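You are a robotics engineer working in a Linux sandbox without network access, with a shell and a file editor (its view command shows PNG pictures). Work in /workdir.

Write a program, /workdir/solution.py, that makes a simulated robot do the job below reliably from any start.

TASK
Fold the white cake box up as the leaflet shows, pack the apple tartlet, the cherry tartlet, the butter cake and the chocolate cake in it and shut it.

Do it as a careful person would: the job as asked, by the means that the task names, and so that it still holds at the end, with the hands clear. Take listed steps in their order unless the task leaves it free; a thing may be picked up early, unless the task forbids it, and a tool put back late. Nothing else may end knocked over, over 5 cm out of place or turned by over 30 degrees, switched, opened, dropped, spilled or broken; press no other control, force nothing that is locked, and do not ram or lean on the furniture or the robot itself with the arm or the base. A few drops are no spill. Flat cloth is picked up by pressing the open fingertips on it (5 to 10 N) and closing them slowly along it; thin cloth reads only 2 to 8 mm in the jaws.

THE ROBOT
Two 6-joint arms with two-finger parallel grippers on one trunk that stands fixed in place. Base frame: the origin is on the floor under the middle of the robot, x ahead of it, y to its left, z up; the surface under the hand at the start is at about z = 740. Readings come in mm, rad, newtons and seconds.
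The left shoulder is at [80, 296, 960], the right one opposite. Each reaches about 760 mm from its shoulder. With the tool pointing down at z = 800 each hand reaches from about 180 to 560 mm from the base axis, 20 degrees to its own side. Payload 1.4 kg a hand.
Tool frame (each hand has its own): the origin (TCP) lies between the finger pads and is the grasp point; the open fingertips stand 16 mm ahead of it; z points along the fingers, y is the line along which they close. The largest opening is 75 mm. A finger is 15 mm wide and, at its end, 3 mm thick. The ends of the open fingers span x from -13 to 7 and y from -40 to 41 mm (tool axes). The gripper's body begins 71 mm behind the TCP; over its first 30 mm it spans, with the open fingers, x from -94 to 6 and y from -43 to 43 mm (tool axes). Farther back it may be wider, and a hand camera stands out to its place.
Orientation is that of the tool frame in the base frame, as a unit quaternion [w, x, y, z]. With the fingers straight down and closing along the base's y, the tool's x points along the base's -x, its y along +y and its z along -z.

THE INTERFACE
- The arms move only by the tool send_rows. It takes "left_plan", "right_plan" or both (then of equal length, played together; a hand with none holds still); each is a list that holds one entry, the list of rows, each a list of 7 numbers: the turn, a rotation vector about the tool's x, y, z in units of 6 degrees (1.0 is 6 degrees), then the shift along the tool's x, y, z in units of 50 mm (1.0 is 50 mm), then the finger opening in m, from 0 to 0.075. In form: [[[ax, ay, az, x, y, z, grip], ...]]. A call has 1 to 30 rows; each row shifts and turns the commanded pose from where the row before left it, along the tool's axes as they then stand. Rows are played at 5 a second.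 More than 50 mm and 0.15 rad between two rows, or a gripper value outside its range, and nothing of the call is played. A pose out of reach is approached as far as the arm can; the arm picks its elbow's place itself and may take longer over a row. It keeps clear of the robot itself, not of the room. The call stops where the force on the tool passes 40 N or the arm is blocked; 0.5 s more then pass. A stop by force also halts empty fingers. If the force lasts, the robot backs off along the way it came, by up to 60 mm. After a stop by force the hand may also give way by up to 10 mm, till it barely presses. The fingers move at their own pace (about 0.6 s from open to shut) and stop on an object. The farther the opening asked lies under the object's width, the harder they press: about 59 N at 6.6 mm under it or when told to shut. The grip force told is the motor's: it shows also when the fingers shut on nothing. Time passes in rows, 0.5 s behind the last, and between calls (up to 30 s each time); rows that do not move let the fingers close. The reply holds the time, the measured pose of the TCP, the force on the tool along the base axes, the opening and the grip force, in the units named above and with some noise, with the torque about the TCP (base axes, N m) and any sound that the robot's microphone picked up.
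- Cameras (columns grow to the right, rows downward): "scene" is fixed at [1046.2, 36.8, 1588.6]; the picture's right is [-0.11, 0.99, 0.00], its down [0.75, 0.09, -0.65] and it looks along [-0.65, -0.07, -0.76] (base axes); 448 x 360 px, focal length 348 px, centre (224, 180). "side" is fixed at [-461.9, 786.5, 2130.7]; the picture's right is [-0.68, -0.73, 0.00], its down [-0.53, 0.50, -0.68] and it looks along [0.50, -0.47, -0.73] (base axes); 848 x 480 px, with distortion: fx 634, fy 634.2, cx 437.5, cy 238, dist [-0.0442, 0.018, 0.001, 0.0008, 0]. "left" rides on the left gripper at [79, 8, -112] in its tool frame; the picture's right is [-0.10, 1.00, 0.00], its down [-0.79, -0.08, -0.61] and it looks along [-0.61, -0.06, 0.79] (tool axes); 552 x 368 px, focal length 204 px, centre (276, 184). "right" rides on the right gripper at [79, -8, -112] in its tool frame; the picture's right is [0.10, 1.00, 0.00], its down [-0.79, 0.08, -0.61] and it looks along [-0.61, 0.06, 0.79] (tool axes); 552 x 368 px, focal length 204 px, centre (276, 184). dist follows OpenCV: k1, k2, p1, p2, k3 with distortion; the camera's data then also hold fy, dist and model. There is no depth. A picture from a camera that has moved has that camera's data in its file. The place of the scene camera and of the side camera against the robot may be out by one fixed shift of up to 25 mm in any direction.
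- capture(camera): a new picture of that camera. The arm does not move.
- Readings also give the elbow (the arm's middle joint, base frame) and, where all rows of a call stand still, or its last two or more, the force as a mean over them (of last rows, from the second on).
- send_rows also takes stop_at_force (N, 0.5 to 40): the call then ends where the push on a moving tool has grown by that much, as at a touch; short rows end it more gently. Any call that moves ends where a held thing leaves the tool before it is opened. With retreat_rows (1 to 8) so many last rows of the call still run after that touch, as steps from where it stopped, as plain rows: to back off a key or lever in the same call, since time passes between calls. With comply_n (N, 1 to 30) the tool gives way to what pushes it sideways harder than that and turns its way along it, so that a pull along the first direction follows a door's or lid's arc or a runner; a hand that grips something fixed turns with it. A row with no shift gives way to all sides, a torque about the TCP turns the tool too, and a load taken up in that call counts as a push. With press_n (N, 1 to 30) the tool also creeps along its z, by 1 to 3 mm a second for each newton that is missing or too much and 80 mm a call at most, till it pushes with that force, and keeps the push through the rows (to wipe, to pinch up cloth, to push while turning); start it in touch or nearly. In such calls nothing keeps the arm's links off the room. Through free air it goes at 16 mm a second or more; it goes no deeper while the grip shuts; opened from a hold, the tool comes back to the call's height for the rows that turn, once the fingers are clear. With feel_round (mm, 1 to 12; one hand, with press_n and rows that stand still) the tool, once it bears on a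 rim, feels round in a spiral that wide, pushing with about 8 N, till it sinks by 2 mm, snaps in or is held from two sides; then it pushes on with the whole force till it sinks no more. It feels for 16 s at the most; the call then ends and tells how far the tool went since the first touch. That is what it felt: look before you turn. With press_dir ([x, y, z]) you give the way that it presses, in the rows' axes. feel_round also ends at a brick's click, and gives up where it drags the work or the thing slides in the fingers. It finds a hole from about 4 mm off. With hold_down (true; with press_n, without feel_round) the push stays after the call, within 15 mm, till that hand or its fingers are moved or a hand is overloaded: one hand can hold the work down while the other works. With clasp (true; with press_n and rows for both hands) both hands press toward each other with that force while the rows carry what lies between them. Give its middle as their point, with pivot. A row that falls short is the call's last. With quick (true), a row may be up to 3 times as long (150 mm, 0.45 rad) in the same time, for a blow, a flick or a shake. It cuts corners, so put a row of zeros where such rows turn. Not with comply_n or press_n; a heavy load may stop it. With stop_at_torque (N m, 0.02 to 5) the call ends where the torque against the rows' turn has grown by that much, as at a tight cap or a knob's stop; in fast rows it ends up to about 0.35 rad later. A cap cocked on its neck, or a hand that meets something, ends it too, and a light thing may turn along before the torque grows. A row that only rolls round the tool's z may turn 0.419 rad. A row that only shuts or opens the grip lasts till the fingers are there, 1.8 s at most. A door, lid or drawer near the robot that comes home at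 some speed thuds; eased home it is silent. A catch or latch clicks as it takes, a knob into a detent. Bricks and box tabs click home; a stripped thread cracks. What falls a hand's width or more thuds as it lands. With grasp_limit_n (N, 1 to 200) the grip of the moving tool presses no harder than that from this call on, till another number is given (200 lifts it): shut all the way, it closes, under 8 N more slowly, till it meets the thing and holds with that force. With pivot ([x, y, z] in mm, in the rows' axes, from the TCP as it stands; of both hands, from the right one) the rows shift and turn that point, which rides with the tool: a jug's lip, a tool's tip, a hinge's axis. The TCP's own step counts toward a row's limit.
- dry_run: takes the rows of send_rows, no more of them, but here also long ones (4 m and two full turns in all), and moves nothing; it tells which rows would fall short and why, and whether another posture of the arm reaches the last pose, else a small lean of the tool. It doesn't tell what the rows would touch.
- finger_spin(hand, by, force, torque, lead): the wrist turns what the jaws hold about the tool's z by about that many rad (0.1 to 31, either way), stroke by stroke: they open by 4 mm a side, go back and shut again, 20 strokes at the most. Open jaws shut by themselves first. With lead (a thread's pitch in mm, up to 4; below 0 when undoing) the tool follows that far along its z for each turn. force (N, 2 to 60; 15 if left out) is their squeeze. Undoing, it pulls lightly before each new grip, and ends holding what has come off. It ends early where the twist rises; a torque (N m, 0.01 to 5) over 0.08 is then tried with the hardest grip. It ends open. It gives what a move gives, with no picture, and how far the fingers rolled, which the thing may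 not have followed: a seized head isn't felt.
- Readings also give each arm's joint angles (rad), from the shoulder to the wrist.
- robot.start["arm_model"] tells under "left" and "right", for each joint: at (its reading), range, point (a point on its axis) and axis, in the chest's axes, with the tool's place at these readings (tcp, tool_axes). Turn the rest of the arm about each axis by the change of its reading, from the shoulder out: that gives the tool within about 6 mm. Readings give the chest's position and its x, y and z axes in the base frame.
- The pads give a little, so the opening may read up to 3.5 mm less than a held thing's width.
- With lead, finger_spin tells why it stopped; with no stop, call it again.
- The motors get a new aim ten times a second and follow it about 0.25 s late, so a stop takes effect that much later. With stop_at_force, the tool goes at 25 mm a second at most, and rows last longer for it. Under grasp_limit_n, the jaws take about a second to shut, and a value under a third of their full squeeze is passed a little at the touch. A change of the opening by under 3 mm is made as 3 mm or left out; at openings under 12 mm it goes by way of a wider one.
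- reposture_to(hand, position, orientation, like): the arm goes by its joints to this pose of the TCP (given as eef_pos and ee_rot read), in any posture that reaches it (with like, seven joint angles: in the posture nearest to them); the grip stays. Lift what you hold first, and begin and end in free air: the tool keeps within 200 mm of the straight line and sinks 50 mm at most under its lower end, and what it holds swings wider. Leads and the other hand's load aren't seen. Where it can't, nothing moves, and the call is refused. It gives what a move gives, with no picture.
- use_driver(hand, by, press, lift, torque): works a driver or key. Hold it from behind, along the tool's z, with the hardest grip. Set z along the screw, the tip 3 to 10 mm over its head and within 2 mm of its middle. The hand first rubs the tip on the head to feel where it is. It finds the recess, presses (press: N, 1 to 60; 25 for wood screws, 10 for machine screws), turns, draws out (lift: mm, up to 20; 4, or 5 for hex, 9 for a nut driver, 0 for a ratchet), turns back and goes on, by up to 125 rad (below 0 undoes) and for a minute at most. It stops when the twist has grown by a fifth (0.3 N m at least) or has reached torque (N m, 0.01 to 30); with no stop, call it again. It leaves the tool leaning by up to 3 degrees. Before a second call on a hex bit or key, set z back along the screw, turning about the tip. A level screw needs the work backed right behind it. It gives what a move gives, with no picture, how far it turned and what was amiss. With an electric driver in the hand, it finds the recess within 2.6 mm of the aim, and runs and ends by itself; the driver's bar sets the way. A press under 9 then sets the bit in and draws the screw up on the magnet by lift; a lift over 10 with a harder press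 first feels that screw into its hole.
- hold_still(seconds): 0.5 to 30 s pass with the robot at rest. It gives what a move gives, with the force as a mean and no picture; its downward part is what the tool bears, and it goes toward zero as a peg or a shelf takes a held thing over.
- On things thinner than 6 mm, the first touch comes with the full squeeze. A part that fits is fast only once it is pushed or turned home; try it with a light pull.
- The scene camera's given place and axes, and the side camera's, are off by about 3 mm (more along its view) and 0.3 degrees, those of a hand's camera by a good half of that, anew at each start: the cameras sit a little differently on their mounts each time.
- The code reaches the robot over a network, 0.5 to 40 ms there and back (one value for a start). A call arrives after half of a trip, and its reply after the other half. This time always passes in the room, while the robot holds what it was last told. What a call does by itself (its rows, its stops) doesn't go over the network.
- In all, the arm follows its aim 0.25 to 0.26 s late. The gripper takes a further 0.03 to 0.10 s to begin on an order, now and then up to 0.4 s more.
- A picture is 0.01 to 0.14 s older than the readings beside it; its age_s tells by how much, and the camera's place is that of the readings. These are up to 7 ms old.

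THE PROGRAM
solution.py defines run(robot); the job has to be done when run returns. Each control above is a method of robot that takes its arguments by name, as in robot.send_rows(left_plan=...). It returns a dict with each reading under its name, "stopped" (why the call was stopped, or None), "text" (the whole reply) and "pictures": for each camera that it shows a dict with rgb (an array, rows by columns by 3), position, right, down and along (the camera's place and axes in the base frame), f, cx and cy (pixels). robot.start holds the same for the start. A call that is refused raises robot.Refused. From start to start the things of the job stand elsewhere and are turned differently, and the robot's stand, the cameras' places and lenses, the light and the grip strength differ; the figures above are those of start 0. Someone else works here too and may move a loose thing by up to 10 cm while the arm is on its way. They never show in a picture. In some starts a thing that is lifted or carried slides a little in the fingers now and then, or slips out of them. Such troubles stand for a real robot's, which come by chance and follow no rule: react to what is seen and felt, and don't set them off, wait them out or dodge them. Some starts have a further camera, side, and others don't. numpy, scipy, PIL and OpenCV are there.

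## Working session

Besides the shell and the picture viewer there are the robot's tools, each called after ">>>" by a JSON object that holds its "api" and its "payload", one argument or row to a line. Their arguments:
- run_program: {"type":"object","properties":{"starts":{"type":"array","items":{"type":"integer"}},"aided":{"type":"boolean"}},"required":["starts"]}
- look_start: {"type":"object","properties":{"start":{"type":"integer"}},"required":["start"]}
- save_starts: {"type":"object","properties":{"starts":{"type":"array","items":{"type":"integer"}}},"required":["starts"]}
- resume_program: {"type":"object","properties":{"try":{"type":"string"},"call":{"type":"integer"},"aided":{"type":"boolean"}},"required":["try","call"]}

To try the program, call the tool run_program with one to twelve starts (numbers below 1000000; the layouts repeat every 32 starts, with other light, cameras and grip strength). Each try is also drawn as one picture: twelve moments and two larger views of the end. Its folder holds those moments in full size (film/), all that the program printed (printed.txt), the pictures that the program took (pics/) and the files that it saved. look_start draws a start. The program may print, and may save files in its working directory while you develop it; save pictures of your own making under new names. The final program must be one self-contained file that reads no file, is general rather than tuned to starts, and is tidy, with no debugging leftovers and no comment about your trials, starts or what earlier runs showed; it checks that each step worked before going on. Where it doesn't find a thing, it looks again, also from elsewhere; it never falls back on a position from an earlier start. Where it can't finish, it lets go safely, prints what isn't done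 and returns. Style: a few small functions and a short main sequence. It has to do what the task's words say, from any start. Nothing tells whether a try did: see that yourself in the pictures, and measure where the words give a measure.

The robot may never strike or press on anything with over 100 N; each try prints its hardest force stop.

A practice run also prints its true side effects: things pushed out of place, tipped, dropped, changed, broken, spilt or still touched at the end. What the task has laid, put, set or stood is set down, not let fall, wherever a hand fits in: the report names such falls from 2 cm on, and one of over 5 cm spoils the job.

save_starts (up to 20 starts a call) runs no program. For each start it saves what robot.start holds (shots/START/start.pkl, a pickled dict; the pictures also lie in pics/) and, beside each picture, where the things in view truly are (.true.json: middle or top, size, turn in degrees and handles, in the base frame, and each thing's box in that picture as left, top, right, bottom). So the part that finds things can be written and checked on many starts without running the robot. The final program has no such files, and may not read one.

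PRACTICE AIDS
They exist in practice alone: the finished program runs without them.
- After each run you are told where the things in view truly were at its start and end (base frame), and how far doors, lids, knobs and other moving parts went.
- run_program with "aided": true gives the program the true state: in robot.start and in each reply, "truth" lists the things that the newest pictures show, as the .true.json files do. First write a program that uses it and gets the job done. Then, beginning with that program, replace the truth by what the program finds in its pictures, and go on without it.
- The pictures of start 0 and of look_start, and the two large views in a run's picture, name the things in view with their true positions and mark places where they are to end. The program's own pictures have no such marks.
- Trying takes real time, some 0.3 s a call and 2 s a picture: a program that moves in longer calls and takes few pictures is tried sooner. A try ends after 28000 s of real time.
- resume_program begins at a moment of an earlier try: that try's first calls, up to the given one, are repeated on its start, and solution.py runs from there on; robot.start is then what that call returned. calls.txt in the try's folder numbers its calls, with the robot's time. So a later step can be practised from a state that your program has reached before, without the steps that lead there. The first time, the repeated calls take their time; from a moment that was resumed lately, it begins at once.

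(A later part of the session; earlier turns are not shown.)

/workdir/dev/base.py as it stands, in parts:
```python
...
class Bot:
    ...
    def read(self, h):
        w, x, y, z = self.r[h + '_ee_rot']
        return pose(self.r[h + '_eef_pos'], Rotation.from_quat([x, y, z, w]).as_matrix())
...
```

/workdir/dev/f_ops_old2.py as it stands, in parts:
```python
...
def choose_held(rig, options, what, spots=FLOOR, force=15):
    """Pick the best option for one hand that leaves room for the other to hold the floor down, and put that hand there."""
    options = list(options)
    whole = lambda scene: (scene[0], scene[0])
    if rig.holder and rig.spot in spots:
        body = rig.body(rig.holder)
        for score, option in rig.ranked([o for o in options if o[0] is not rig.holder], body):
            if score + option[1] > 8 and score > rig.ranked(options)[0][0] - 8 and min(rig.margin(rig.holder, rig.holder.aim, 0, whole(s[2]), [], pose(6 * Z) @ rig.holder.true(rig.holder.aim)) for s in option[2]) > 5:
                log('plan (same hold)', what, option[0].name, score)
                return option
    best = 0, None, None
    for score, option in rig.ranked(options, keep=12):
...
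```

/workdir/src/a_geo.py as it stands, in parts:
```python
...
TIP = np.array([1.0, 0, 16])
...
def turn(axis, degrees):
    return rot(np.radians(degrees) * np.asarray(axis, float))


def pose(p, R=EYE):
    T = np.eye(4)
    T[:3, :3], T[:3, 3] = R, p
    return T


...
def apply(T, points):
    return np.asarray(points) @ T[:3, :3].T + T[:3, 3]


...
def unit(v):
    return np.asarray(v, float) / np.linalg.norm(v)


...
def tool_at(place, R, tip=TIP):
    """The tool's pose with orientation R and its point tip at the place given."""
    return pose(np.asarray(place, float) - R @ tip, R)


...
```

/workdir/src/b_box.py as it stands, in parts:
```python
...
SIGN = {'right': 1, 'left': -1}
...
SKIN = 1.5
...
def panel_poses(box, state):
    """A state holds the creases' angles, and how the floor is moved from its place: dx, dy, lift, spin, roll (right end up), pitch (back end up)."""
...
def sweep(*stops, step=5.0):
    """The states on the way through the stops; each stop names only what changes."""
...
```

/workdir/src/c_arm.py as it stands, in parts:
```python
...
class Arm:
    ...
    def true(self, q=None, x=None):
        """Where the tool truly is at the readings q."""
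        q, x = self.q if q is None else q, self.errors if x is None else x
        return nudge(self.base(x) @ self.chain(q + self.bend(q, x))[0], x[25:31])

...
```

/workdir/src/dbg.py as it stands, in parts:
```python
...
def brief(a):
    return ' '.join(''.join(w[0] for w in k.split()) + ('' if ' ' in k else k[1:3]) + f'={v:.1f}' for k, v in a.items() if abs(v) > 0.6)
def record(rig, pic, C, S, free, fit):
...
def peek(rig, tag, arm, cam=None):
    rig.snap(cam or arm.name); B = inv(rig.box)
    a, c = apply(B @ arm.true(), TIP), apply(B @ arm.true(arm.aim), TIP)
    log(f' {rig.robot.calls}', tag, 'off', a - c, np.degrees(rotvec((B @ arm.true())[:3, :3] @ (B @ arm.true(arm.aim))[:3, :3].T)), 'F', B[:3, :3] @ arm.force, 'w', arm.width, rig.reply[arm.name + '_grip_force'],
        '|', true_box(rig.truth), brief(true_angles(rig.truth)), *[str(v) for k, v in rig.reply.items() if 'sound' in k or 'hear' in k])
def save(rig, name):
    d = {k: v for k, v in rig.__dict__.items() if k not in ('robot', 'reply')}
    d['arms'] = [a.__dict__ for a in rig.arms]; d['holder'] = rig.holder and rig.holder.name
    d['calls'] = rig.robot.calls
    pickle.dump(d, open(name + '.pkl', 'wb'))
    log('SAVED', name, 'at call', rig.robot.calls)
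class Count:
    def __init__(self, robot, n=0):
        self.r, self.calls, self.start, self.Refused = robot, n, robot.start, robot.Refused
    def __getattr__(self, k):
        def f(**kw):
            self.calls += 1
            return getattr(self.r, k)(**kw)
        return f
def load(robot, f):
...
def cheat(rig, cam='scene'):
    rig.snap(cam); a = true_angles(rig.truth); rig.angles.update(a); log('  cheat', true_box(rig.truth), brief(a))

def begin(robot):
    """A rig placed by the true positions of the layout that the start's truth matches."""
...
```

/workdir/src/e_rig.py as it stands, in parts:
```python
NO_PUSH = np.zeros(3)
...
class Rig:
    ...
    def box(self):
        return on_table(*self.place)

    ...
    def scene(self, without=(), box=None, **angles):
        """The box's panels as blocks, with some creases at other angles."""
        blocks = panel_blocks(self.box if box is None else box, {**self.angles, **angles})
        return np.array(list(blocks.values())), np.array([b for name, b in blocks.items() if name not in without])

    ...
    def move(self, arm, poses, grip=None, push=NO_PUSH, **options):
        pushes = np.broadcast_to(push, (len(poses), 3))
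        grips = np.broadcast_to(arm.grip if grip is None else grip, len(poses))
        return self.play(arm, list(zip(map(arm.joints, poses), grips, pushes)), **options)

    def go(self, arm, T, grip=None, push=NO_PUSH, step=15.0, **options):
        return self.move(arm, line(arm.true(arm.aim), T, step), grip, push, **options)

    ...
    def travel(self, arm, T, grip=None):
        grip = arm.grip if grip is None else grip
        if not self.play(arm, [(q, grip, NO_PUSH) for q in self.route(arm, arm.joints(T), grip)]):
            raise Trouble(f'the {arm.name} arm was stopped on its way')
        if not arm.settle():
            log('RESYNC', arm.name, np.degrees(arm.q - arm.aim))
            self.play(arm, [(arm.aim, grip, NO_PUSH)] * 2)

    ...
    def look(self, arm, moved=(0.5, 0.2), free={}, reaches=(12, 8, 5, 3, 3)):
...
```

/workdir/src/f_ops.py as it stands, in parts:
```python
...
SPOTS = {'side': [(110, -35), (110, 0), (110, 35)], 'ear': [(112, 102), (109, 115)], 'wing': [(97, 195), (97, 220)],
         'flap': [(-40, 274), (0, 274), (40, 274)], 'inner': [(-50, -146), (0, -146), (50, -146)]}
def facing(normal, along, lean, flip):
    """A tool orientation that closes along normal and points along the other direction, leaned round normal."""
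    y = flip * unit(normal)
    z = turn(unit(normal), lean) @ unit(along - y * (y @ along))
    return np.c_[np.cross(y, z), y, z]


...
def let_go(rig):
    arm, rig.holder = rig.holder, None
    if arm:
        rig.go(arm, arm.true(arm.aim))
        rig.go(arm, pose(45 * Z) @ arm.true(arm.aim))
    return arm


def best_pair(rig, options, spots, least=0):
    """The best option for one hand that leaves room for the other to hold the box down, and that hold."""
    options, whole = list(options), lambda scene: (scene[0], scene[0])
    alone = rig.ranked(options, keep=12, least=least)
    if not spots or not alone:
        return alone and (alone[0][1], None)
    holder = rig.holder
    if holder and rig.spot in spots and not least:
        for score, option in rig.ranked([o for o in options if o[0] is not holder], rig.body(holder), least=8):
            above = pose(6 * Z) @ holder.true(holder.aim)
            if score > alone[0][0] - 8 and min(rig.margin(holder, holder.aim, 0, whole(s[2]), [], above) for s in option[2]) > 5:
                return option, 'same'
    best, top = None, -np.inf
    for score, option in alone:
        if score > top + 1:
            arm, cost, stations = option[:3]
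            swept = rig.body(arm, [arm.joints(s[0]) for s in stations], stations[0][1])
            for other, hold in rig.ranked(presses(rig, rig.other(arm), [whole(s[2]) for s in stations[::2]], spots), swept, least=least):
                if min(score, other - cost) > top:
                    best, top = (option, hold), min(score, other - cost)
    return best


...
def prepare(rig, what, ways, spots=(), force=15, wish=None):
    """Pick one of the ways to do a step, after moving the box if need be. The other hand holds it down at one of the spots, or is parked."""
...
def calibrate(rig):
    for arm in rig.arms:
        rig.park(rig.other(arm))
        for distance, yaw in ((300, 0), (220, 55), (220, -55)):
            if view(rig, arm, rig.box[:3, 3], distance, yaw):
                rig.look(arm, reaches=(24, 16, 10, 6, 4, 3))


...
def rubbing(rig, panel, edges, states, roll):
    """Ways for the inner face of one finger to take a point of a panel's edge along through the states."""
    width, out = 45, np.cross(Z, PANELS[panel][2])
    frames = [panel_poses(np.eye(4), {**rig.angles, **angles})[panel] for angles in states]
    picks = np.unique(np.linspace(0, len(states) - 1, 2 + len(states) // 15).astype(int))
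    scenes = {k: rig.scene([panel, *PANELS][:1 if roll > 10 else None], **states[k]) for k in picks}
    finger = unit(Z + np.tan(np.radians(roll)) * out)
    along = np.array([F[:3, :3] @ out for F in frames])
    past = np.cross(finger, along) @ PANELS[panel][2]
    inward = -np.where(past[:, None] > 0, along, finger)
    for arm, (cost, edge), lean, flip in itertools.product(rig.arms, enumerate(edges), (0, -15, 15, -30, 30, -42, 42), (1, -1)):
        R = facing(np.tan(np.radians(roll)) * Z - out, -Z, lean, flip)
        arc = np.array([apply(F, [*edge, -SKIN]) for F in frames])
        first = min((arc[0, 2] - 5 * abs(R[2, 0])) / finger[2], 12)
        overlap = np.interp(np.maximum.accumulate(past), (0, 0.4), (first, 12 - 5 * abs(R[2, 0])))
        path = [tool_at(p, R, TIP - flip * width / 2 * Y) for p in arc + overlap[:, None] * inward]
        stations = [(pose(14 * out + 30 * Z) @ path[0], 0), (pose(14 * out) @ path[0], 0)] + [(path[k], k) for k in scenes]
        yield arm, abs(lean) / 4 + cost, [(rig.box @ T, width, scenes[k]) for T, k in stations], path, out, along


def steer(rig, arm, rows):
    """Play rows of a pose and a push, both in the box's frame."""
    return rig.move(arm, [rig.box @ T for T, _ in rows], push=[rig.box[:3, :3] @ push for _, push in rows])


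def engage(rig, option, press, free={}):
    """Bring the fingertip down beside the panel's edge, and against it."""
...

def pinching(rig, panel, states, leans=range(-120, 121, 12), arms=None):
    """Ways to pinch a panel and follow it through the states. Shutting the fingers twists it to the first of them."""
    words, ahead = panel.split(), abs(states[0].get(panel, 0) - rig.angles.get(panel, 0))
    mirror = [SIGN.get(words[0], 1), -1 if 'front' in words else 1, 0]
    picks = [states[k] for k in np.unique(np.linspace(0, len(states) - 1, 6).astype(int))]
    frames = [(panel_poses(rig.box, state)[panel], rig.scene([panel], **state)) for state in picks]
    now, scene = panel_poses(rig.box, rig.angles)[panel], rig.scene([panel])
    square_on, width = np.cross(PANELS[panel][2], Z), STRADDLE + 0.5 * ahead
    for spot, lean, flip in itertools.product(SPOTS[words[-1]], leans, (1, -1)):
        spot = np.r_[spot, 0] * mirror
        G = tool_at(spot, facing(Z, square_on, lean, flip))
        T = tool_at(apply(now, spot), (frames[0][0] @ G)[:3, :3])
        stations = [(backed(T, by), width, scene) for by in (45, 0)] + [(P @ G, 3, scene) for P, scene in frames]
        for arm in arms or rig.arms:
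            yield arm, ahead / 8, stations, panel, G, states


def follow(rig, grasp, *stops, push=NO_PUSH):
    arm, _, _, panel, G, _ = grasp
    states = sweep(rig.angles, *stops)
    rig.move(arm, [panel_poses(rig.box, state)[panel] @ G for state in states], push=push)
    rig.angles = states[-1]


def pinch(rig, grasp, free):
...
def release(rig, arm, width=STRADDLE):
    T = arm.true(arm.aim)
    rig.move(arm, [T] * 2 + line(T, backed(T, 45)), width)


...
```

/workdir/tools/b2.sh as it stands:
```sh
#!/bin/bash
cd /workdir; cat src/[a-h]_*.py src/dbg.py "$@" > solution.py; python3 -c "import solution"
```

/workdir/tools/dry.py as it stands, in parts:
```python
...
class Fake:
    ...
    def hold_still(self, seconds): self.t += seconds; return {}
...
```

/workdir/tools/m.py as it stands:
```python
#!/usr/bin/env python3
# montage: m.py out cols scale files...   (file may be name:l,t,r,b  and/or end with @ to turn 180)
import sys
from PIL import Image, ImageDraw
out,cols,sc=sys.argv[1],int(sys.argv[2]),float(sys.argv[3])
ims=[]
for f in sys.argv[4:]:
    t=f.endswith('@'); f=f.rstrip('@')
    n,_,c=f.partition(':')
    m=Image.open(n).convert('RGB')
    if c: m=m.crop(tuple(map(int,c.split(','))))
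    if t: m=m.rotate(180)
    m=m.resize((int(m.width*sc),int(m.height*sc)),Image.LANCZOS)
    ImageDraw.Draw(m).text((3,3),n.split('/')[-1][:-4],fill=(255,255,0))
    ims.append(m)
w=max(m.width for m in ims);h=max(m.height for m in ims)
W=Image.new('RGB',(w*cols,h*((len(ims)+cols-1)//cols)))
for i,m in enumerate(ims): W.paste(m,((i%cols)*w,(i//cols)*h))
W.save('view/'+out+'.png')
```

>>> {"api": "resume_program", "payload": {
  "try": "024_start20",
  "call": 87,
  "aided": true
}}

```text
start 20: the program ran to its end; ended at 369 s after 88 calls; force stops 0; side effects: cake box front is still touched; picture: runs/027_start20/film.png
truly, at the start (base frame, mm): white cake box middle [403.0, 38.0, 741.0], turned -104.0 degrees; apple tartlet middle [360.0, 291.0, 757.0], turned 1.0 degrees; white cake box inside top [405.0, 38.0, 743.0], turned -104.0 degrees; cherry tartlet middle [359.0, 377.0, 757.0], turned 41.0 degrees; butter cake middle [294.0, -331.0, 757.0], turned -6.0 degrees; chocolate cake middle [380.0, -324.0, 757.0], turned 34.0 degrees; white cake box right side middle [377.0, -69.0, 741.0], turned to 0.0 degrees (shut 90.0, open 0.0); white cake box right front ear middle [280.0, -44.0, 741.0], turned to -0.0 degrees (shut 90.0, open 0.0); white cake box left front ear middle [333.0, 169.0, 741.0], turned to -0.0 degrees (shut 90.0, open 0.0); white cake box right back ear middle [471.0, -92.0, 741.0], turned to 0.0 degrees (shut 90.0, open 0.0); white cake box front wall middle [308.0, 62.0, 741.0], turned to -0.0 degrees (shut 90.0, open 0.0); white cake box wall top middle [282.0, 68.0, 741.0], turned to -0.0 degrees (shut 90.0, open 0.0); white cake box inner wall middle [257.0, 75.0, 741.0], turned to 0.0 degrees (shut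 90.0, open 0.0); white cake box left side middle [430.0, 145.0, 741.0], turned to 0.0 degrees (shut 90.0, open 0.0); white cake box back wall middle [498.0, 15.0, 741.0], turned to -0.0 degrees (shut 90.0, open 0.0); tartlet board middle [359.0, 334.0, 744.0], turned 1.0 degrees
truly, at the end (base frame, mm): white cake box middle [392.0, -4.0, 742.0], turned -80.0 degrees; apple tartlet middle [360.0, 291.0, 757.0], turned 1.0 degrees; white cake box inside top [393.0, -4.0, 743.0], turned -80.0 degrees; cherry tartlet middle [359.0, 377.0, 757.0], turned 41.0 degrees; butter cake middle [294.0, -331.0, 757.0], turned -6.0 degrees; chocolate cake middle [380.0, -324.0, 757.0], turned 34.0 degrees; white cake box right front ear middle [332.0, -73.0, 766.0], turned to 91.1 degrees (shut 90.0, open 0.0); white cake box left back ear middle [450.0, 71.0, 769.0], turned to 92.3 degrees (shut 90.0, open 0.0); white cake box front wall middle [295.0, -20.0, 741.0], turned to -0.0 degrees (shut 90.0, open 0.0); white cake box wall top middle [269.0, -25.0, 741.0], turned to 0.1 degrees (shut 90.0, open 0.0); white cake box inner wall middle [243.0, -29.0, 742.0], turned to 0.2 degrees (shut 90.0, open 0.0); white cake box left side middle [377.0, 85.0, 765.0], turned to 80.7 degrees (shut 90.0, open 0.0); white cake box back wall middle [488.0, 13.0, 742.0], turned to -0.1 degrees (shut 90.0, open 0.0); white cake box right side middle [407.0, -90.0, 765.0], turned to 88.4 degrees (shut 90.0, open 0.0); white cake box left front ear middle [313.0, 45.0, 769.0], turned to 91.6 degrees (shut 90.0, open 0.0); white cake box right back ear middle [471.0, -52.0, 766.0], turned to 92.2 degrees (shut 90.0, open 0.0)
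truly, parts that move: white cake box right side turns from 90 (shut) to 0 (open) degrees: 0 at the start, 0 to 88.8 on the way, 88.4 at the end; white cake box right front ear turns from 90 (shut) to 0 (open) degrees: -0 at the start, -20 to 155 on the way, 91.1 at the end; white cake box left front ear turns from 90 (shut) to 0 (open) degrees: -0 at the start, -2.6 to 155.8 on the way, 91.6 at the end; white cake box right back ear turns from 90 (shut) to 0 (open) degrees: 0 at the start, -20 to 156.6 on the way, 92.2 at the end; white cake box front wall turns from 90 (shut) to 0 (open) degrees: -0 at the start, -0.3 to 1.4 on the way, -0 at the end; white cake box wall top turns from 90 (shut) to 0 (open) degrees: -0 at the start, -0.2 to 0.1 on the way, 0.1 at the end; white cake box inner wall turns from 90 (shut) to 0 (open) degrees: 0 at the start, 0 to 0.3 on the way, 0.2 at the end; white cake box left side turns from 90 (shut) to 0 (open) degrees: 0 at the start, 0 to 83.5 on the way, 80.7 at the end
```

```bash
cd /workdir && tools/L
```

```text
  cheat [ 401.   39.  741. -104.    0.] rs=88.2 ls=83.5 lfe=-2.6 rfe=-20.0 rbe=-20.0 lbe=-2.6
plan fold the right front ear right 6.2 hold (-60, 45)
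  look93 104 123 260 [-1.8  1.6  0.5  0.  -0.5  0. ] 
plan   top 30.0 156.0
  look96 107 119 154 [-0.1 -0.6 -2.5  0.1 -0.1 -0.2] right front ear:-18.6/-20.0 right side:88.3/88.2
 99 pinched off [ 1.7 -0.3  0.6] [ 0.1 -0.1  0.1] F [ 0.8 -1.6 -1.2] w 2.2 49.7 | [ 401.   38.  742. -103.    0.] rfe=30.0 ls=83.5 lbe=-2.6 rs=88.1 lfe=-2.6 lw=1.4
 101 bent off [0.7 1.2 1.1] [-0.3  0.2  0.4] F [0.1 2.  0. ] w 2.2 50.4 | [ 400.   39.  741. -104.    0.] rfe=154.6 rs=87.3 ls=83.5 lbe=-2.6 rbe=-20.0 lfe=-2.6
 105 folded off [ 0.8 -1.3 -1.5] [ 0.  -0.1  0.4] F [-1.8  1.4  0.1] w 34.1 0.2 | [ 400.   39.  741. -104.    0.] ls=83.5 rfe=91.3 lbe=-2.6 rs=87.7 lfe=-2.6 lw=1.4
  cheat [ 400.   39.  741. -104.    0.] ls=83.5 rfe=91.3 lbe=-2.6 rs=87.7 lfe=-2.6 lw=1.4
SAVED right_front_ear at call 106
plan fold the right back ear right 1.2 hold (-60, -150)
  look112 155 197 286 [ 0.7  0.4 -0.8 -0.1  0.3 -0.5] 
plan   top -10.0 156.0
  look115 142 152 191 [-0.2  0.  -1.2  0.   0.1 -0.1] right back ear:-20.7/-20.0 right side:87.2/87.7
 118 pinched off [0.9 1.1 1.8] [ 0.2  0.  -0.6] F [ 1.  -1.6 -0.1] w 2.2 50.1 | [ 400.   39.  742. -104.    0.] rbe=-10.6 lfe=-2.6 rw=1.4 rs=87.4 rfe=91.2
 121 bent off [ 0.4 -1.2  0.9] [-0.3 -0.1  0. ] F [-0.6  0.6 -0.7] w 2.0 49.8 | [ 400.   39.  742. -104.    0.] rbe=156.4 rs=88.0 lfe=-2.6 rfe=91.2 ls=83.5 rw=1.4
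 125 folded off [ 0.5 -0.6 -2.1] [ 0.  -0.3  0.3] F [ 1.3 -1.9 -1.1] w 34.1 0.0 | [ 400.   39.  742. -104.    0.] rbe=92.3 lfe=-2.6 rs=87.9 rfe=91.2 rw=1.4
  cheat [ 400.   39.  742. -104.    0.] rbe=92.3 lfe=-2.6 rs=87.9 rfe=91.2 rw=1.4
SAVED right_back_ear at call 126
plan fold the left front ear left 6.2 hold (60, 150)
  look131 156 157 204 [ 1.  -1.3 -0.6  0.3  0.3 -0.2] 
plan   top 47.4 156.0
  look134 127 146 230 [-0.7 -0.9 -1.2  0.1  0.1  0.2] left front ear:-3.0/-2.6 left side:82.6/83.5
 137 pinched off [ 0.2  0.5 -1.2] [ 0.   0.  -0.3] F [-1.7 -1.4  0.9] w 2.2 50.3 | [ 401.   41.  742. -105.    0.] lfe=48.2 rw=1.4 rbe=92.2 ls=81.2 rfe=91.2
 139 bent off [-0.3  1.3 -1.5] [ 0.5 -0.5 -0.9] F [ 0.7  2.4 -1.4] w 2.2 50.3 | [ 400.   40.  743. -104.    1.] lfe=155.6 ls=81.0 rw=1.4 lid=4.4 rbe=92.2 bac=-5.8 fro=1.4 lbe=-2.6 rfe=91.2
 143 folded off [-3.4 -1.7 -2. ] [0.1 0.3 0.2] F [-1.1 -0.8 -0.9] w 34.1 0.1 | [ 400.   40.  742. -104.    0.] lfe=91.7 rw=1.4 lid=1.0 rbe=92.2 bac=-1.3 fro=1.1 ls=80.8 rfe=91.2
  cheat [ 400.   40.  742. -104.    0.] lfe=91.7 rw=1.4 lid=1.0 rbe=92.2 bac=-1.3 fro=1.1 ls=80.8 rfe=91.2
SAVED left_front_ear at call 144
plan move [ 396.   44. -103.] [390   0 -80]
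plan move the box right 0.0 hold None
  look150 175 191 299 [ 0.5  1.6 -1.9  0.1  0.4  0.3] right side:87.2/87.9
 153 pinched off [ 1.9 -1.5  1.3] [-0.  -0.4  0.2] F [ 0.4 -0.7 -0.6] w 2.2 50.0 | [ 399.   38.  742. -104.    0.] rs=88.8 rfe=91.1 fro=1.0 rbe=92.2 lfe=91.7 bac=-0.9 ls=80.8
  look156 209 222 301 [ 0.4  2.7  0.3  0.3 -0.2  0.4] 
 157 moved off [ 1.8 -1.4  1. ] [-0.3  0.1 -0.1] F [ 0.2 -0.7  0. ] w 34.1 0.0 | [392.  -4. 742. -80.   0.] rfe=91.1 rs=88.4 rbe=92.2 lfe=91.7 ls=80.8
plan fold the left back ear left 1.2 hold (60, -100)
  look160 227 257 307 [-0.6 -1.3 -0.8 -0.4  0.2  0.1] 
plan   top 7.4 156.0
  look164 113 134 232 [-0.  -0.1 -0.4  0.2  0.4 -0.5] left back ear:-3.0/-2.6 left side:80.9/80.8
 167 pinched off [-0.9  0.6  3.8] [ 0.1 -0.2  0.5] F [-1.4 -1.5  1.3] w 2.2 50.1 | [392.  -4. 742. -80.   0.] lbe=6.8 rfe=91.1 lw=1.3 ls=80.2 rs=88.4
 170 bent off [-0.7  0.3  4.6] [ 0.3 -0.2  0. ] F [ 1.4 -0.1 -0.2] w 2.2 50.0 | [392.  -4. 742. -80.   0.] lbe=156.3 rfe=91.1 ls=80.9 lfe=91.7 rs=88.4 rbe=92.2
 174 folded off [-3.6 -1.1 -4.2] [-0.2  0.1 -0.1] F [-1.4 -0.7 -0.1] w 34.1 0.2 | [392.  -4. 742. -80.   0.] rfe=91.1 lbe=92.3 ls=80.7 rs=88.4 lfe=91.6 rbe=92.2
  cheat [392.  -4. 742. -80.   0.] rfe=91.1 lbe=92.3 ls=80.7 rs=88.4 lfe=91.6 rbe=92.2
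SAVED left_back_ear at call 175
```

```bash
cd /workdir; ls runs/027_start20/pics/*.png | tail -8; python3 tools/m.py out 2 1.2 runs/027_start20/film/11_*.png $(ls runs/027_start20/pics/*_left.png | tail -2) $(ls runs/027_start20/pics/*_scene.png | tail -1)
```

```text
runs/027_start20/pics/189_right.png
runs/027_start20/pics/190_right.png
runs/027_start20/pics/193_right.png
runs/027_start20/pics/198_left.png
runs/027_start20/pics/201_left.png
runs/027_start20/pics/204_left.png
runs/027_start20/pics/209_left.png
runs/027_start20/pics/210_scene.png
```

View /workdir/view/out.png

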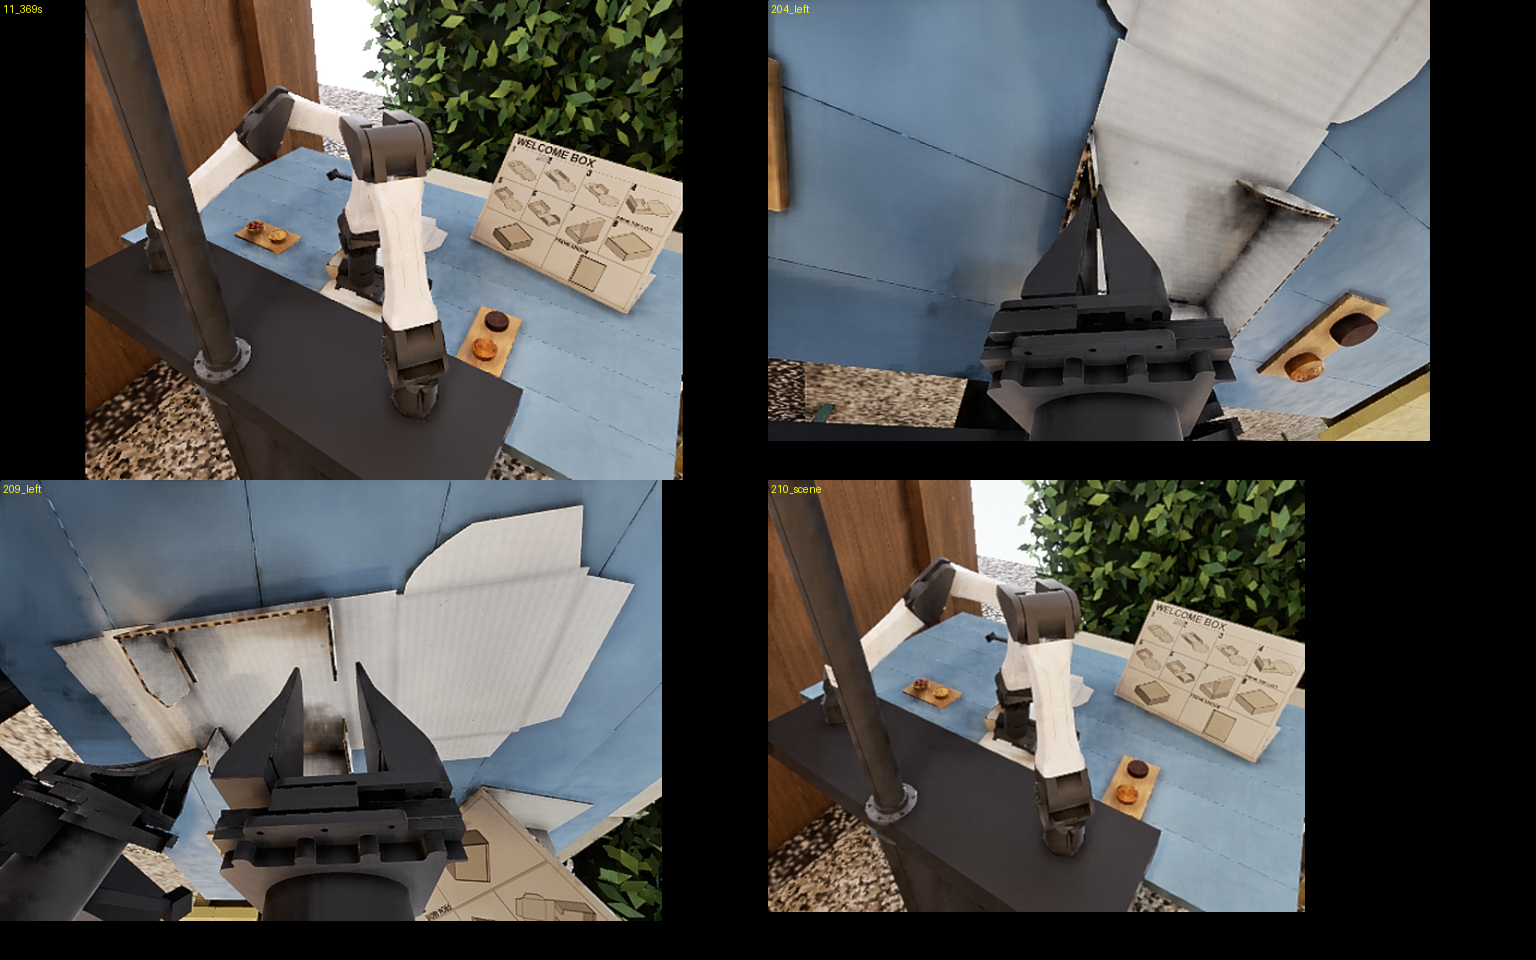

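```bash
cd /workdir && python3 - <<'E'
s=open('src/f_ops.py').read()
s=s.replace("overlap = np.interp(np.maximum.accumulate(past), (0, 0.4), (first, 12 - 5 * abs(R[2, 0])))","overlap = np.interp(np.maximum.accumulate(past), (0, 0.4) if roll > 10 else (-0.72, -0.3), (first, 12 - 5 * abs(R[2, 0])))")
s+='''

CHAIN = 'front', 'top', 'inner'
BACK_OF_FLOOR = list(itertools.product((-45, 0, 45), (20, 45)))


def raise_front(rig):
    """Lift the front wall by the inner wall's edge, and push it up against the ears and on over them."""
    bends = np.r_[0:12:1.5, 12:166:4]
    states = [{'front': min(a, 90), 'top': max(a - 90, 0)} for a in bends]
    ways = lambda: rubbing(rig, 'inner', [(0, -171.5), (47, -174.5), (-47, -174.5)], states, 8)
    option = prepare(rig, 'raise the front wall', ways, BACK_OF_FLOOR, 26, (410, 0, -90))
    arm, _, _, path, out, along = option
    engage(rig, option, 8)
    pushes = (np.cross(-X, along) * np.interp(bends, (0, 12, 85, 100), (0, 2.5, 2.6, 6))[:, None] - along * np.interp(bends, (35, 80), (8, 0))[:, None])
    rows = list(zip(path, pushes))
    for a, b in ((0, 12), (12, 20), (20, 28), (28, 36), (36, 99)):
        steer(rig, arm, rows[a:b]); peek(rig, f'front {bends[a:b][-1]}', arm)
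    rig.robot.hold_still(seconds=4)
    back = [panel_poses(np.eye(4), state)['inner'] for state in sweep(states[-1], {'front': 45, 'top': 35})]
    steer(rig, arm, [(pose(apply(F, [0, -160, 0]) - apply(back[0], [0, -160, 0])) @ path[-1], pushes[-1] * max(0, 1 - 1.2 * k / len(back))) for k, F in enumerate(back)])
    rig.angles.update(front=52, top=43)
    rig.go(arm, pose(rig.box[:3, :3] @ [0, -10, 45]) @ arm.true(arm.aim)); peek(rig, 'raised', arm)


def rolling(rig, states):
    """Ways for one open finger to push the inner wall over and down while the other comes down outside the front wall."""
    width = 48
    frames = [panel_poses(np.eye(4), state)['inner'] for state in states]
    for arm, x, lean, flip in itertools.product(rig.arms, (0, 25, -25), (0, -15, 15, -30, 30), (1, -1)):
        R = facing(Y, -Z, lean, flip)
        path = [tool_at(apply(F, [x, -157, -SKIN]) + 5 * abs(R[2, 0]) * Z, R, TIP + flip * (width / 2 + 1) * Y) for F in frames]
        home = tool_at([x, -70.5, 13 + 5 * abs(R[2, 0])], R)
        stations = [(pose([0, -22, 45]) @ path[0], 0), (pose([0, -22, 0]) @ path[0], 0), (path[len(path) // 2], len(path) // 2), (path[-1], -1), (home, -1)]
        yield arm, abs(lean) / 4 + abs(x) / 10, [(rig.box @ T, width, rig.scene(CHAIN, **states[k])) for T, k in stations], path, home, [F[:3, 2] for F in frames]


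def roll_over(rig):
    states = sweep({name: rig.angles.get(name, 0) for name in CHAIN}, dict(zip(CHAIN, (90, 68, 8))), dict(zip(CHAIN, (90, 90, 11))), {'inner': 22}, step=3)
    option = prepare(rig, 'roll the inner wall over', lambda: rolling(rig, states), BACK_OF_FLOOR, 20, (410, 0, -90))
    arm, _, stations, path, home, normals = option
    rig.travel(arm, *stations[0][:2])
    rig.look(arm, free={'front': 5, 'top': 8}); peek(rig, 'behind', arm)
    forces = np.interp([state['inner'] for state in states], (0, 8, 12), (0, 4.5, 8))
    rows = [(pose([0, y, z]) @ path[0], NO_PUSH) for y, z in ((-22, 30), (-22, 15), (-22, 0), (-14, 0), (-7, 0))] + [(T, f * n) for T, f, n in zip(path, forces, normals)]
    for a, b in ((0, 12), (12, 19), (19, 99)):
        steer(rig, arm, rows[a:b]); peek(rig, f'roll {b}', arm)
    R, top = rig.box[:3, :3], path[-1][2, 3] - home[2, 3]
    rig.move(arm, [rig.box @ pose([0, 13, top]) @ home] * 2, 36, R @ [0, 1, -8]); peek(rig, 'straddle', arm)
    rig.move(arm, [rig.box @ pose([0, 13, up]) @ home for up in np.linspace(top, 0, 9)], 36, np.linspace(R @ [0, 2, -9], R @ [0, 3, -4], 9)); peek(rig, 'down', arm)
    widths = np.r_[32:7:-4, 8, 8]
    rig.move(arm, [rig.box @ pose(max(w - 10, 0) / 2 * Y) @ home for w in widths], widths, R @ [0, 3, -1]); peek(rig, 'squeezed', arm)
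    rig.robot.hold_still(seconds=2)
    rig.angles.update(dict.fromkeys(CHAIN, 90))
    release(rig, arm, 24); peek(rig, 'locked', arm)
'''
open('src/f_ops.py','w').write(s)
s=open('src/dbg.py').read()
s=s.replace("*[str(v) for k, v in rig.reply.items() if 'sound' in k or 'hear' in k])","*rig.robot.heard); rig.robot.heard.clear()")
s=s.replace("robot.start, robot.Refused\n","robot.start, robot.Refused\n        self.heard = []\n")
s=s.replace("            return getattr(self.r, k)(**kw)\n","""            r = getattr(self.r, k)(**kw)
            self.heard += [f'{key}={v}' for key, v in r.items() if not key.startswith(('left_', 'right_', 'chest')) and key not in ('t', 'text', 'pictures', 'truth') and v]
            return r
""")
s=s.replace("for k, v in a.items() if abs(v) > 0.6)","for k, v in sorted(a.items()) if abs(v) > 1.6)")
open('src/dbg.py','w').write(s)
E
cat > dev/g6.py <<'E'
def run(robot):
    rig = load(robot, '027_start20/left_back_ear')
    raise_front(rig); save(rig, 'raised')
    roll_over(rig); cheat(rig); save(rig, 'locked')
E
cat > dev/g5.py <<'E'
EARS = ('right front ear', 'right back ear', 'left front ear', 'left back ear')
def run(robot):
    rig = begin(robot)
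    rig.angles = {'left side': 85, 'right side': 85, **{e: 91 for e in EARS}}
    raise_front(rig); roll_over(rig)
E
tools/b2.sh dev/g5.py; time python3 tools/dry.py -v 20 17 0 2; tools/b2.sh dev/g6.py
```

```text
20: ok sim 67s cpu 4s
    plan raise the front wall left 10 hold (0, 45)
    plan roll the inner wall over left 6 hold (45, 20)
17: ok sim 57s cpu 3s
    plan raise the front wall right 5 hold (-45, 20)
    plan roll the inner wall over right 0 hold same
0: ok sim 67s cpu 3s
    plan raise the front wall left 10 hold (0, 45)
    plan roll the inner wall over left 0 hold (45, 20)
2: ok sim 91s cpu 9s
    plan move [473. 197. -70.] [410   0 -80]
    plan move the box right 0 hold None
    plan raise the front wall right 8 hold (-45, 20)
    plan roll the inner wall over right 4 hold (0, 45)
real	0m13.116s
user	0m19.152s
sys	0m0.077s
```

>>> {"api": "resume_program", "payload": {
  "try": "027_start20",
  "call": 175,
  "aided": true
}}

```text
start 20: the program ran to its end; ended at 447 s after 49 calls; force stops 0; side effects: cake box is still touched; cake box left side is still touched; picture: runs/028_start20/film.png
truly, at the start (base frame, mm): white cake box middle [403.0, 38.0, 741.0], turned -104.0 degrees; apple tartlet middle [360.0, 291.0, 757.0], turned 1.0 degrees; white cake box inside top [405.0, 38.0, 743.0], turned -104.0 degrees; cherry tartlet middle [359.0, 377.0, 757.0], turned 41.0 degrees; butter cake middle [294.0, -331.0, 757.0], turned -6.0 degrees; chocolate cake middle [380.0, -324.0, 757.0], turned 34.0 degrees; white cake box right side middle [377.0, -69.0, 741.0], turned to 0.0 degrees (shut 90.0, open 0.0); white cake box right front ear middle [280.0, -44.0, 741.0], turned to -0.0 degrees (shut 90.0, open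 0.0); white cake box left front ear middle [333.0, 169.0, 741.0], turned to -0.0 degrees (shut 90.0, open 0.0); white cake box right back ear middle [471.0, -92.0, 741.0], turned to 0.0 degrees (shut 90.0, open 0.0); white cake box front wall middle [308.0, 62.0, 741.0], turned to -0.0 degrees (shut 90.0, open 0.0); white cake box wall top middle [282.0, 68.0, 741.0], turned to -0.0 degrees (shut 90.0, open 0.0); white cake box inner wall middle [257.0, 75.0, 741.0], turned to 0.0 degrees (shut 90.0, open 0.0); white cake box left side middle [430.0, 145.0, 741.0], turned to 0.0 degrees (shut 90.0, open 0.0); white cake box back wall middle [498.0, 15.0, 741.0], turned to -0.0 degrees (shut 90.0, open 0.0); tartlet board middle [359.0, 334.0, 744.0], turned 1.0 degrees
truly, at the end (base frame, mm): white cake box middle [392.0, -3.0, 741.0], turned -80.0 degrees; apple tartlet middle [360.0, 291.0, 757.0], turned 1.0 degrees; white cake box inside top [394.0, -2.0, 743.0], turned -80.0 degrees; cherry tartlet middle [359.0, 377.0, 757.0], turned 41.0 degrees; butter cake middle [294.0, -331.0, 757.0], turned -6.0 degrees; chocolate cake middle [380.0, -324.0, 757.0], turned 34.0 degrees; white cake box left side middle [376.0, 89.0, 764.0], turned to 74.9 degrees (shut 90.0, open 0.0); white cake box left back ear middle [449.0, 76.0, 771.0], turned to 92.3 degrees (shut 90.0, open 0.0); white cake box right front ear middle [334.0, -73.0, 767.0], turned to 91.3 degrees (shut 90.0, open 0.0); white cake box front wall middle [296.0, -20.0, 742.0], turned to 1.0 degrees (shut 90.0, open 0.0); white cake box left front ear middle [312.0, 49.0, 772.0], turned to 91.6 degrees (shut 90.0, open 0.0); white cake box back wall middle [488.0, 14.0, 741.0], turned to 0.0 degrees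 (shut 90.0, open 0.0); white cake box wall top middle [269.0, -24.0, 742.0], turned to -0.3 degrees (shut 90.0, open 0.0); white cake box right side middle [408.0, -90.0, 765.0], turned to 85.8 degrees (shut 90.0, open 0.0); white cake box inner wall middle [243.0, -29.0, 743.0], turned to -0.1 degrees (shut 90.0, open 0.0); white cake box right back ear middle [472.0, -51.0, 767.0], turned to 92.1 degrees (shut 90.0, open 0.0)
truly, parts that move: white cake box right side turns from 90 (shut) to 0 (open) degrees: 0 at the start, 0 to 88.8 on the way, 85.8 at the end; white cake box right front ear turns from 90 (shut) to 0 (open) degrees: -0 at the start, -20 to 155 on the way, 91.3 at the end; white cake box left front ear turns from 90 (shut) to 0 (open) degrees: -0 at the start, -2.6 to 155.8 on the way, 91.6 at the end; white cake box right back ear turns from 90 (shut) to 0 (open) degrees: 0 at the start, -20 to 156.6 on the way, 92.1 at the end; white cake box front wall turns from 90 (shut) to 0 (open) degrees: -0 at the start, -0.3 to 12 on the way, 1 at the end; white cake box wall top turns from 90 (shut) to 0 (open) degrees: -0 at the start, -0.3 to 12.4 on the way, -0.3 at the end; white cake box inner wall turns from 90 (shut) to 0 (open) degrees: 0 at the start, -0.1 to 11.3 on the way, -0.1 at the end; white cake box left side turns from 90 (shut) to 0 (open) degrees: 0 at the start, 0 to 83.5 on the way, 74.9 at the end
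```

```bash
cd /workdir && tools/L
```

```text
plan raise the front wall right 8.5 hold (-45, 20)
  look180 205 245 362 [-1.3  0.1  0.5 -0.1 -0.2  0.3] 
  look183 91 111 151 [ 2.7  0.3 -0.  -0.2  0.3  0.5] 
 185 edge off [ 5.   6.8 -0.1] [ 0.3 -0.5 -0.9] F [ 2.5 -5.7  6.1] w 46.0 2.9 | [393.  -3. 741. -80.   0.] lbe=92.3 lfe=91.6 ls=80.7 rbe=92.1 rfe=91.1 rs=88.4 right joints allow a turn about the tool's z of=[1.
 187 front 24.0 off [4.8 7.9 1.1] [ 1.7 -0.6 -1.2] F [ 1.2 -7.4 -1.3] w 46.0 3.2 | [393.  -3. 741. -80.   0.] fro=12.0 inn=11.3 lbe=92.3 lfe=91.6 ls=80.7 rbe=92.1 rfe=91.1 rs=88.4 top=12.4 right joints allow a 
 189 front 56.0 off [ 5.5 25.4  5.1] [ 5.2 -1.4 -2.2] F [ 0.2 -0.6  0.1] w 45.3 0.0 | [393.  -3. 741. -80.   0.] lbe=92.3 lfe=91.6 ls=80.7 rbe=92.1 rfe=91.1 rs=88.4 right joints allow a turn about the tool's z 
 191 front 88.0 off [ 2.  19.6  9. ] [ 4.3  0.2 -1. ] F [-0.5 -0.7  0.7] w 45.3 0.1 | [393.  -3. 741. -80.   0.] lbe=92.3 lfe=91.6 ls=80.7 rbe=92.1 rfe=91.1 rs=88.4 right joints allow a turn about the tool's z 
 193 front 120.0 off [ 6.5 25.3  2.6] [ 5.1 -1.3 -2. ] F [-0.3 -2.6  0.1] w 45.3 0.1 | [393.  -3. 741. -80.   0.] lbe=92.3 lfe=91.6 ls=80.7 rbe=92.1 rfe=91.1 rs=88.4 right joints allow a turn about the tool's z
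 195 front 164.0 off [ 12.7  -0.8 -17.1] [-0.5 -4.  -1.3] F [ 0.2 -2.3  0.8] w 45.3 0.0 | [393.  -3. 741. -80.   0.] lbe=92.3 lfe=91.6 ls=80.7 rbe=92.1 rfe=91.1 rs=88.4 right joints allow a turn about the tool'
 199 raised off [ 3.5 -0.7  0.8] [ 0.2 -0.6 -0.6] F [-0.   0.3 -1.7] w 45.3 0.1 | [393.  -3. 741. -80.   0.] lbe=92.3 lfe=91.6 ls=80.7 rbe=92.1 rfe=91.1 rs=88.4 right joints allow a turn about the tool's z of=[
SAVED raised at call 199
plan roll the inner wall over right 6.2 hold (-45, 20)
  look204 171 204 353 [-1.6  0.3 -0.3 -0.  -0.3 -0. ] 
  look207 53 60 220 [-0.5 -0.3 -1.1 -0.  -0.1 -0.4] front:51.8/1.0 top:43.0/-0.3
 208 behind off [ 5.8 -4.9 -3.4] [-0.9 -0.7  0. ] F [ 1.1 -0.7  0.5] w 48.4 0.0 | [392.  -3. 741. -80.   0.] lbe=92.3 lfe=91.6 ls=75.1 rbe=92.1 rfe=91.1 rs=88.4 left joints allow a turn about the tool's z of=[1
 210 roll 12 off [-0.8  8.4  1.2] [1.8 0.5 0.1] F [ 0.9 -1.1  0.1] w 48.4 0.1 | [392.  -3. 741. -80.   0.] lbe=92.3 lfe=91.6 ls=75.1 rbe=92.1 rfe=91.1 rs=88.4 right joints allow a turn about the tool's z of=[3.
 212 roll 19 off [ 3.5  1.2 -6.3] [ 0.1 -0.7  0.3] F [ 0.9 -1.1  0.9] w 48.4 0.0 | [392.  -3. 741. -80.   0.] lbe=92.3 lfe=91.6 ls=75.1 rbe=92.1 rfe=91.1 rs=88.4 right joints allow a turn about the tool's z of=
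 214 roll 99 off [ 16.9 -35.7 -19.5] [-7.4 -3.1 -0.1] F [ 0.7 -1.1  0.8] w 48.4 0.1 | [392.  -3. 741. -80.   0.] lbe=92.3 lfe=91.6 ls=75.0 rbe=92.1 rfe=78.0 rs=88.4 right joints allow a turn about the tool's z 
 216 straddle off [  7.7 -10.  -15.7] [-2.2 -1.7  0.2] F [ 0.8 -1.5  0.4] w 36.3 0.0 | [392.  -3. 741. -80.   0.] lbe=92.3 lfe=91.6 ls=75.0 rbe=92.1 rfe=74.8 rs=88.2 right joints allow a turn about the tool's z
 218 down off [ 0.6 14.4 -3.5] [3.1 0.3 0.1] F [-0.3 -0.5  1.1] w 36.3 0.0 | [392.  -3. 741. -80.   0.] lbe=92.3 lfe=91.6 ls=75.0 rbe=92.1 rfe=98.3 rs=88.2 right joints allow a turn about the tool's z of=[3.142
 220 squeezed off [-3.9 19.1  4.1] [ 4.1  1.2 -0.1] F [-0.9  0.9 -0.4] w 8.8 0.2 | [392.  -3. 741. -80.   0.] lbe=92.3 lfe=91.6 ls=74.9 rbe=92.1 rfe=103.4 rs=85.8 right joints allow a turn about the tool's z of
 223 locked off [-0.  -1.   0.8] [-0.2 -0.1  0.2] F [-0.1 -0.5 -1.4] w 23.8 0.0 | [392.  -3. 741. -80.   0.] lbe=92.3 lfe=91.6 ls=74.9 rbe=92.1 rfe=91.3 rs=85.8 right joints allow a turn about the tool's z of=[
  cheat [392.  -3. 741. -80.   0.] lbe=92.3 lfe=91.6 ls=74.9 rbe=92.1 rfe=91.3 rs=85.8
SAVED locked at call 224
```

```bash
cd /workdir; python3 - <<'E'
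s=open('src/f_ops.py').read()
s=s.replace("(0, 0.4) if roll > 10 else (-0.72, -0.3)","(0, 0.4)")
a=s.index('def raise_front')
s=s[:a]+'''def tip_forward(rig):
    """Hold the front wall down and tip the box up by a side, so that the wall stays raised."""
    states = sweep(rig.angles, {'pitch': 46, 'front': 46})
    ways = lambda: (way for hand in SIGN for way in pinching(rig, hand + ' side', states, range(-40, 41, 10), spots=[(110, 20), (110, 45)]))
    grasp = prepare(rig, 'tip the box forward', ways, list(itertools.product((0, -45, 45), (-97, -106))), 24, (410, 0, -90))
    pinch(rig, grasp, {grasp[3]: 3})
    follow(rig, grasp, states[-1], push=3 * Z); peek(rig, 'tipped', grasp[0])
    rig.robot.hold_still(seconds=4)
    follow(rig, grasp, {'pitch': 27, 'front': 27}, push=Z); peek(rig, 'back', grasp[0])
    let_go(rig)
    follow(rig, grasp, {'pitch': 0}); peek(rig, 'down', grasp[0])
    release(rig, grasp[0])
    rig.look(grasp[0], (3, 1.5), {'front': 5})


def rolling(rig, states):
    """Ways for the back of one open finger to push the front wall up and the inner wall over, while the other comes down outside."""
    width, overlap = 48, 14
    frames = [panel_poses(np.eye(4), state)['inner'] for state in states]
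    scenes = {k: rig.scene(CHAIN, **states[k]) for k in np.linspace(0, len(states) - 1, 5).astype(int)}
    for arm, x, lean, flip in itertools.product(rig.arms, (0, 10, -10), (0, -15, 15, -30, 30), (1, -1)):
        R, path = facing(Y, -Z, lean, flip), []
        for F, state in zip(frames, states):
            roll = turn(X, np.interp(state['front'], (45, 90), (10, 0)))
            finger = roll @ unit([0, 0.21, 1])
            inward = F[:3, 1] if np.cross(finger, F[:3, 1])[0] > 0 else -finger
            path.append(tool_at(apply(F, [x, -171.5, -SKIN]) + (overlap - 5 * abs(R[2, 0])) * inward, roll @ R, TIP + flip * (width / 2 + 2) * Y))
        home = tool_at([x, -70.5, 13 + 5 * abs(R[2, 0])], R)
        stations = [(pose([0, -16, up]) @ path[0], scenes[0]) for up in (35, 0)] + [(path[k], scene) for k, scene in scenes.items()]
        stations.append((home, stations[-1][1]))
        yield arm, abs(lean) / 4 + abs(x) / 10, [(rig.box @ T, width, scene) for T, scene in stations], path, home, frames


def roll_over(rig):
    stops = (rig.angles['front'], 0, 0), (rig.angles['front'] + 18, 7, 6), (90, 7, 6), (90, 90, 10), (90, 90, 25)
    states = sweep(*(dict(zip(CHAIN, stop)) for stop in stops), step=3.5)
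    option = prepare(rig, 'roll the front wall over', lambda: rolling(rig, states), BACK_OF_FLOOR, 24, (410, 0, -90))
    arm, _, stations, path, home, frames = option
    rig.travel(arm, *stations[0][:2])
    rig.look(arm, free={'front': 5}); peek(rig, 'behind', arm)
    total = np.array([sum(state.values()) for state in states])
    forces = np.interp(total, (total[0], total[0] + 25, 103, 115, 190, 195), (0, 2.8, 2.8, 6, 6.4, 8))
    pushes = [force * F[:3, 2] - F[:3, 1] * np.interp(a, (55, 85), (-force, 0)) for force, F, a in zip(forces, frames, total)]
    rows = [(pose([0, y, z]) @ path[0], NO_PUSH) for y, z in ((-16, 24), (-16, 12), (-16, 0), (-11, 0), (-5, 0))] + list(zip(path, pushes))
    for a, b in ((0, 12), (12, 19), (19, 26), (26, 38), (38, 49), (49, 99)):
        steer(rig, arm, rows[a:b]); peek(rig, f'roll {total[min(b - 6, len(total) - 1)]:.0f}', arm)
    R, top = rig.box[:3, :3], path[-1][2, 3] - home[2, 3]
    rig.move(arm, [rig.box @ pose([0, 13, top]) @ home] * 2, 36, R @ [0, 1, -8]); peek(rig, 'straddle', arm)
    rig.move(arm, [rig.box @ pose([0, 13, up]) @ home for up in np.linspace(top, 0, 9)], 36, np.linspace(R @ [0, 2, -9], R @ [0, 3, -4], 9)); peek(rig, 'down', arm)
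    widths = np.r_[32:7:-4, 8, 8]
    rig.move(arm, [rig.box @ pose(max(w - 10, 0) / 2 * Y) @ home for w in widths], widths, R @ [0, 3, -1]); peek(rig, 'squeezed', arm)
    rig.robot.hold_still(seconds=2)
    rig.angles.update(dict.fromkeys(CHAIN, 90))
    release(rig, arm, 24); peek(rig, 'locked', arm)
'''
s=s.replace("def pinching(rig, panel, states, leans=range(-120, 121, 12), arms=None):","def pinching(rig, panel, states, leans, spots=None):").replace("itertools.product(SPOTS[words[-1]], leans","itertools.product(spots or SPOTS[words[-1]], leans").replace("for arm in arms or rig.arms:","for arm in rig.arms:")
s=s.replace("""    options, whole = list(options), lambda scene: (scene[0], scene[0])
""","""    options = list(options)
""")
s=s.replace("def best_pair(",'''def whole(scene):
    """The scene for a hand that only holds the box down: it keeps well away from every raised panel."""
    blocks = scene[0].copy()
    blocks[np.abs(blocks[:, 2, 2]) < 0.97, :, 4] += 7
    return scene[0], blocks


def best_pair(''')
open('src/f_ops.py','w').write(s)
s=open('src/dbg.py').read()
s=s.replace("('left_', 'right_', 'chest')","('left', 'right', 'chest')")
open('src/dbg.py','w').write(s)
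E
sed -i 's/raise_front(rig)/tip_forward(rig)/' dev/g5.py dev/g6.py
tools/b2.sh dev/g5.py; time python3 tools/dry.py -v 20 17 0 2; tools/b2.sh dev/g6.py
```

```text
20: ok sim 94s cpu 12s
    plan tip the box forward right 0 hold (-45, -106)
    plan move [ 403.   38. -104.] [430 -50 -80]
    plan move the box right 0 hold None
    plan roll the front wall over right 5 hold (0, 20)
17: ok sim 112s cpu 18s
    plan move [395.  28. -55.] [410   0 -90]
    plan move the box right 0 hold None
    plan tip the box forward left 0 hold (0, -106)
    plan move [410   0 -90] [430 -50 -80]
    plan move the box right 0 hold None
    plan roll the front wall over right 5 hold (0, 20)
0: ok sim 87s cpu 6s
    plan tip the box forward right 0 hold (0, -106)
    plan move [ 377.  157. -110.] [ 430   50 -100]
    plan move the box right 0 hold None
    plan roll the front wall over left 5 hold (0, 20)
2: ok sim 89s cpu 9s
    plan tip the box forward left 0 hold (45, -106)
    plan move [473. 197. -70.] [ 430   50 -100]
    plan move the box right 0 hold None
    plan roll the front wall over left 5 hold (0, 20)
real	0m26.739s
user	0m44.714s
sys	0m0.061s
```

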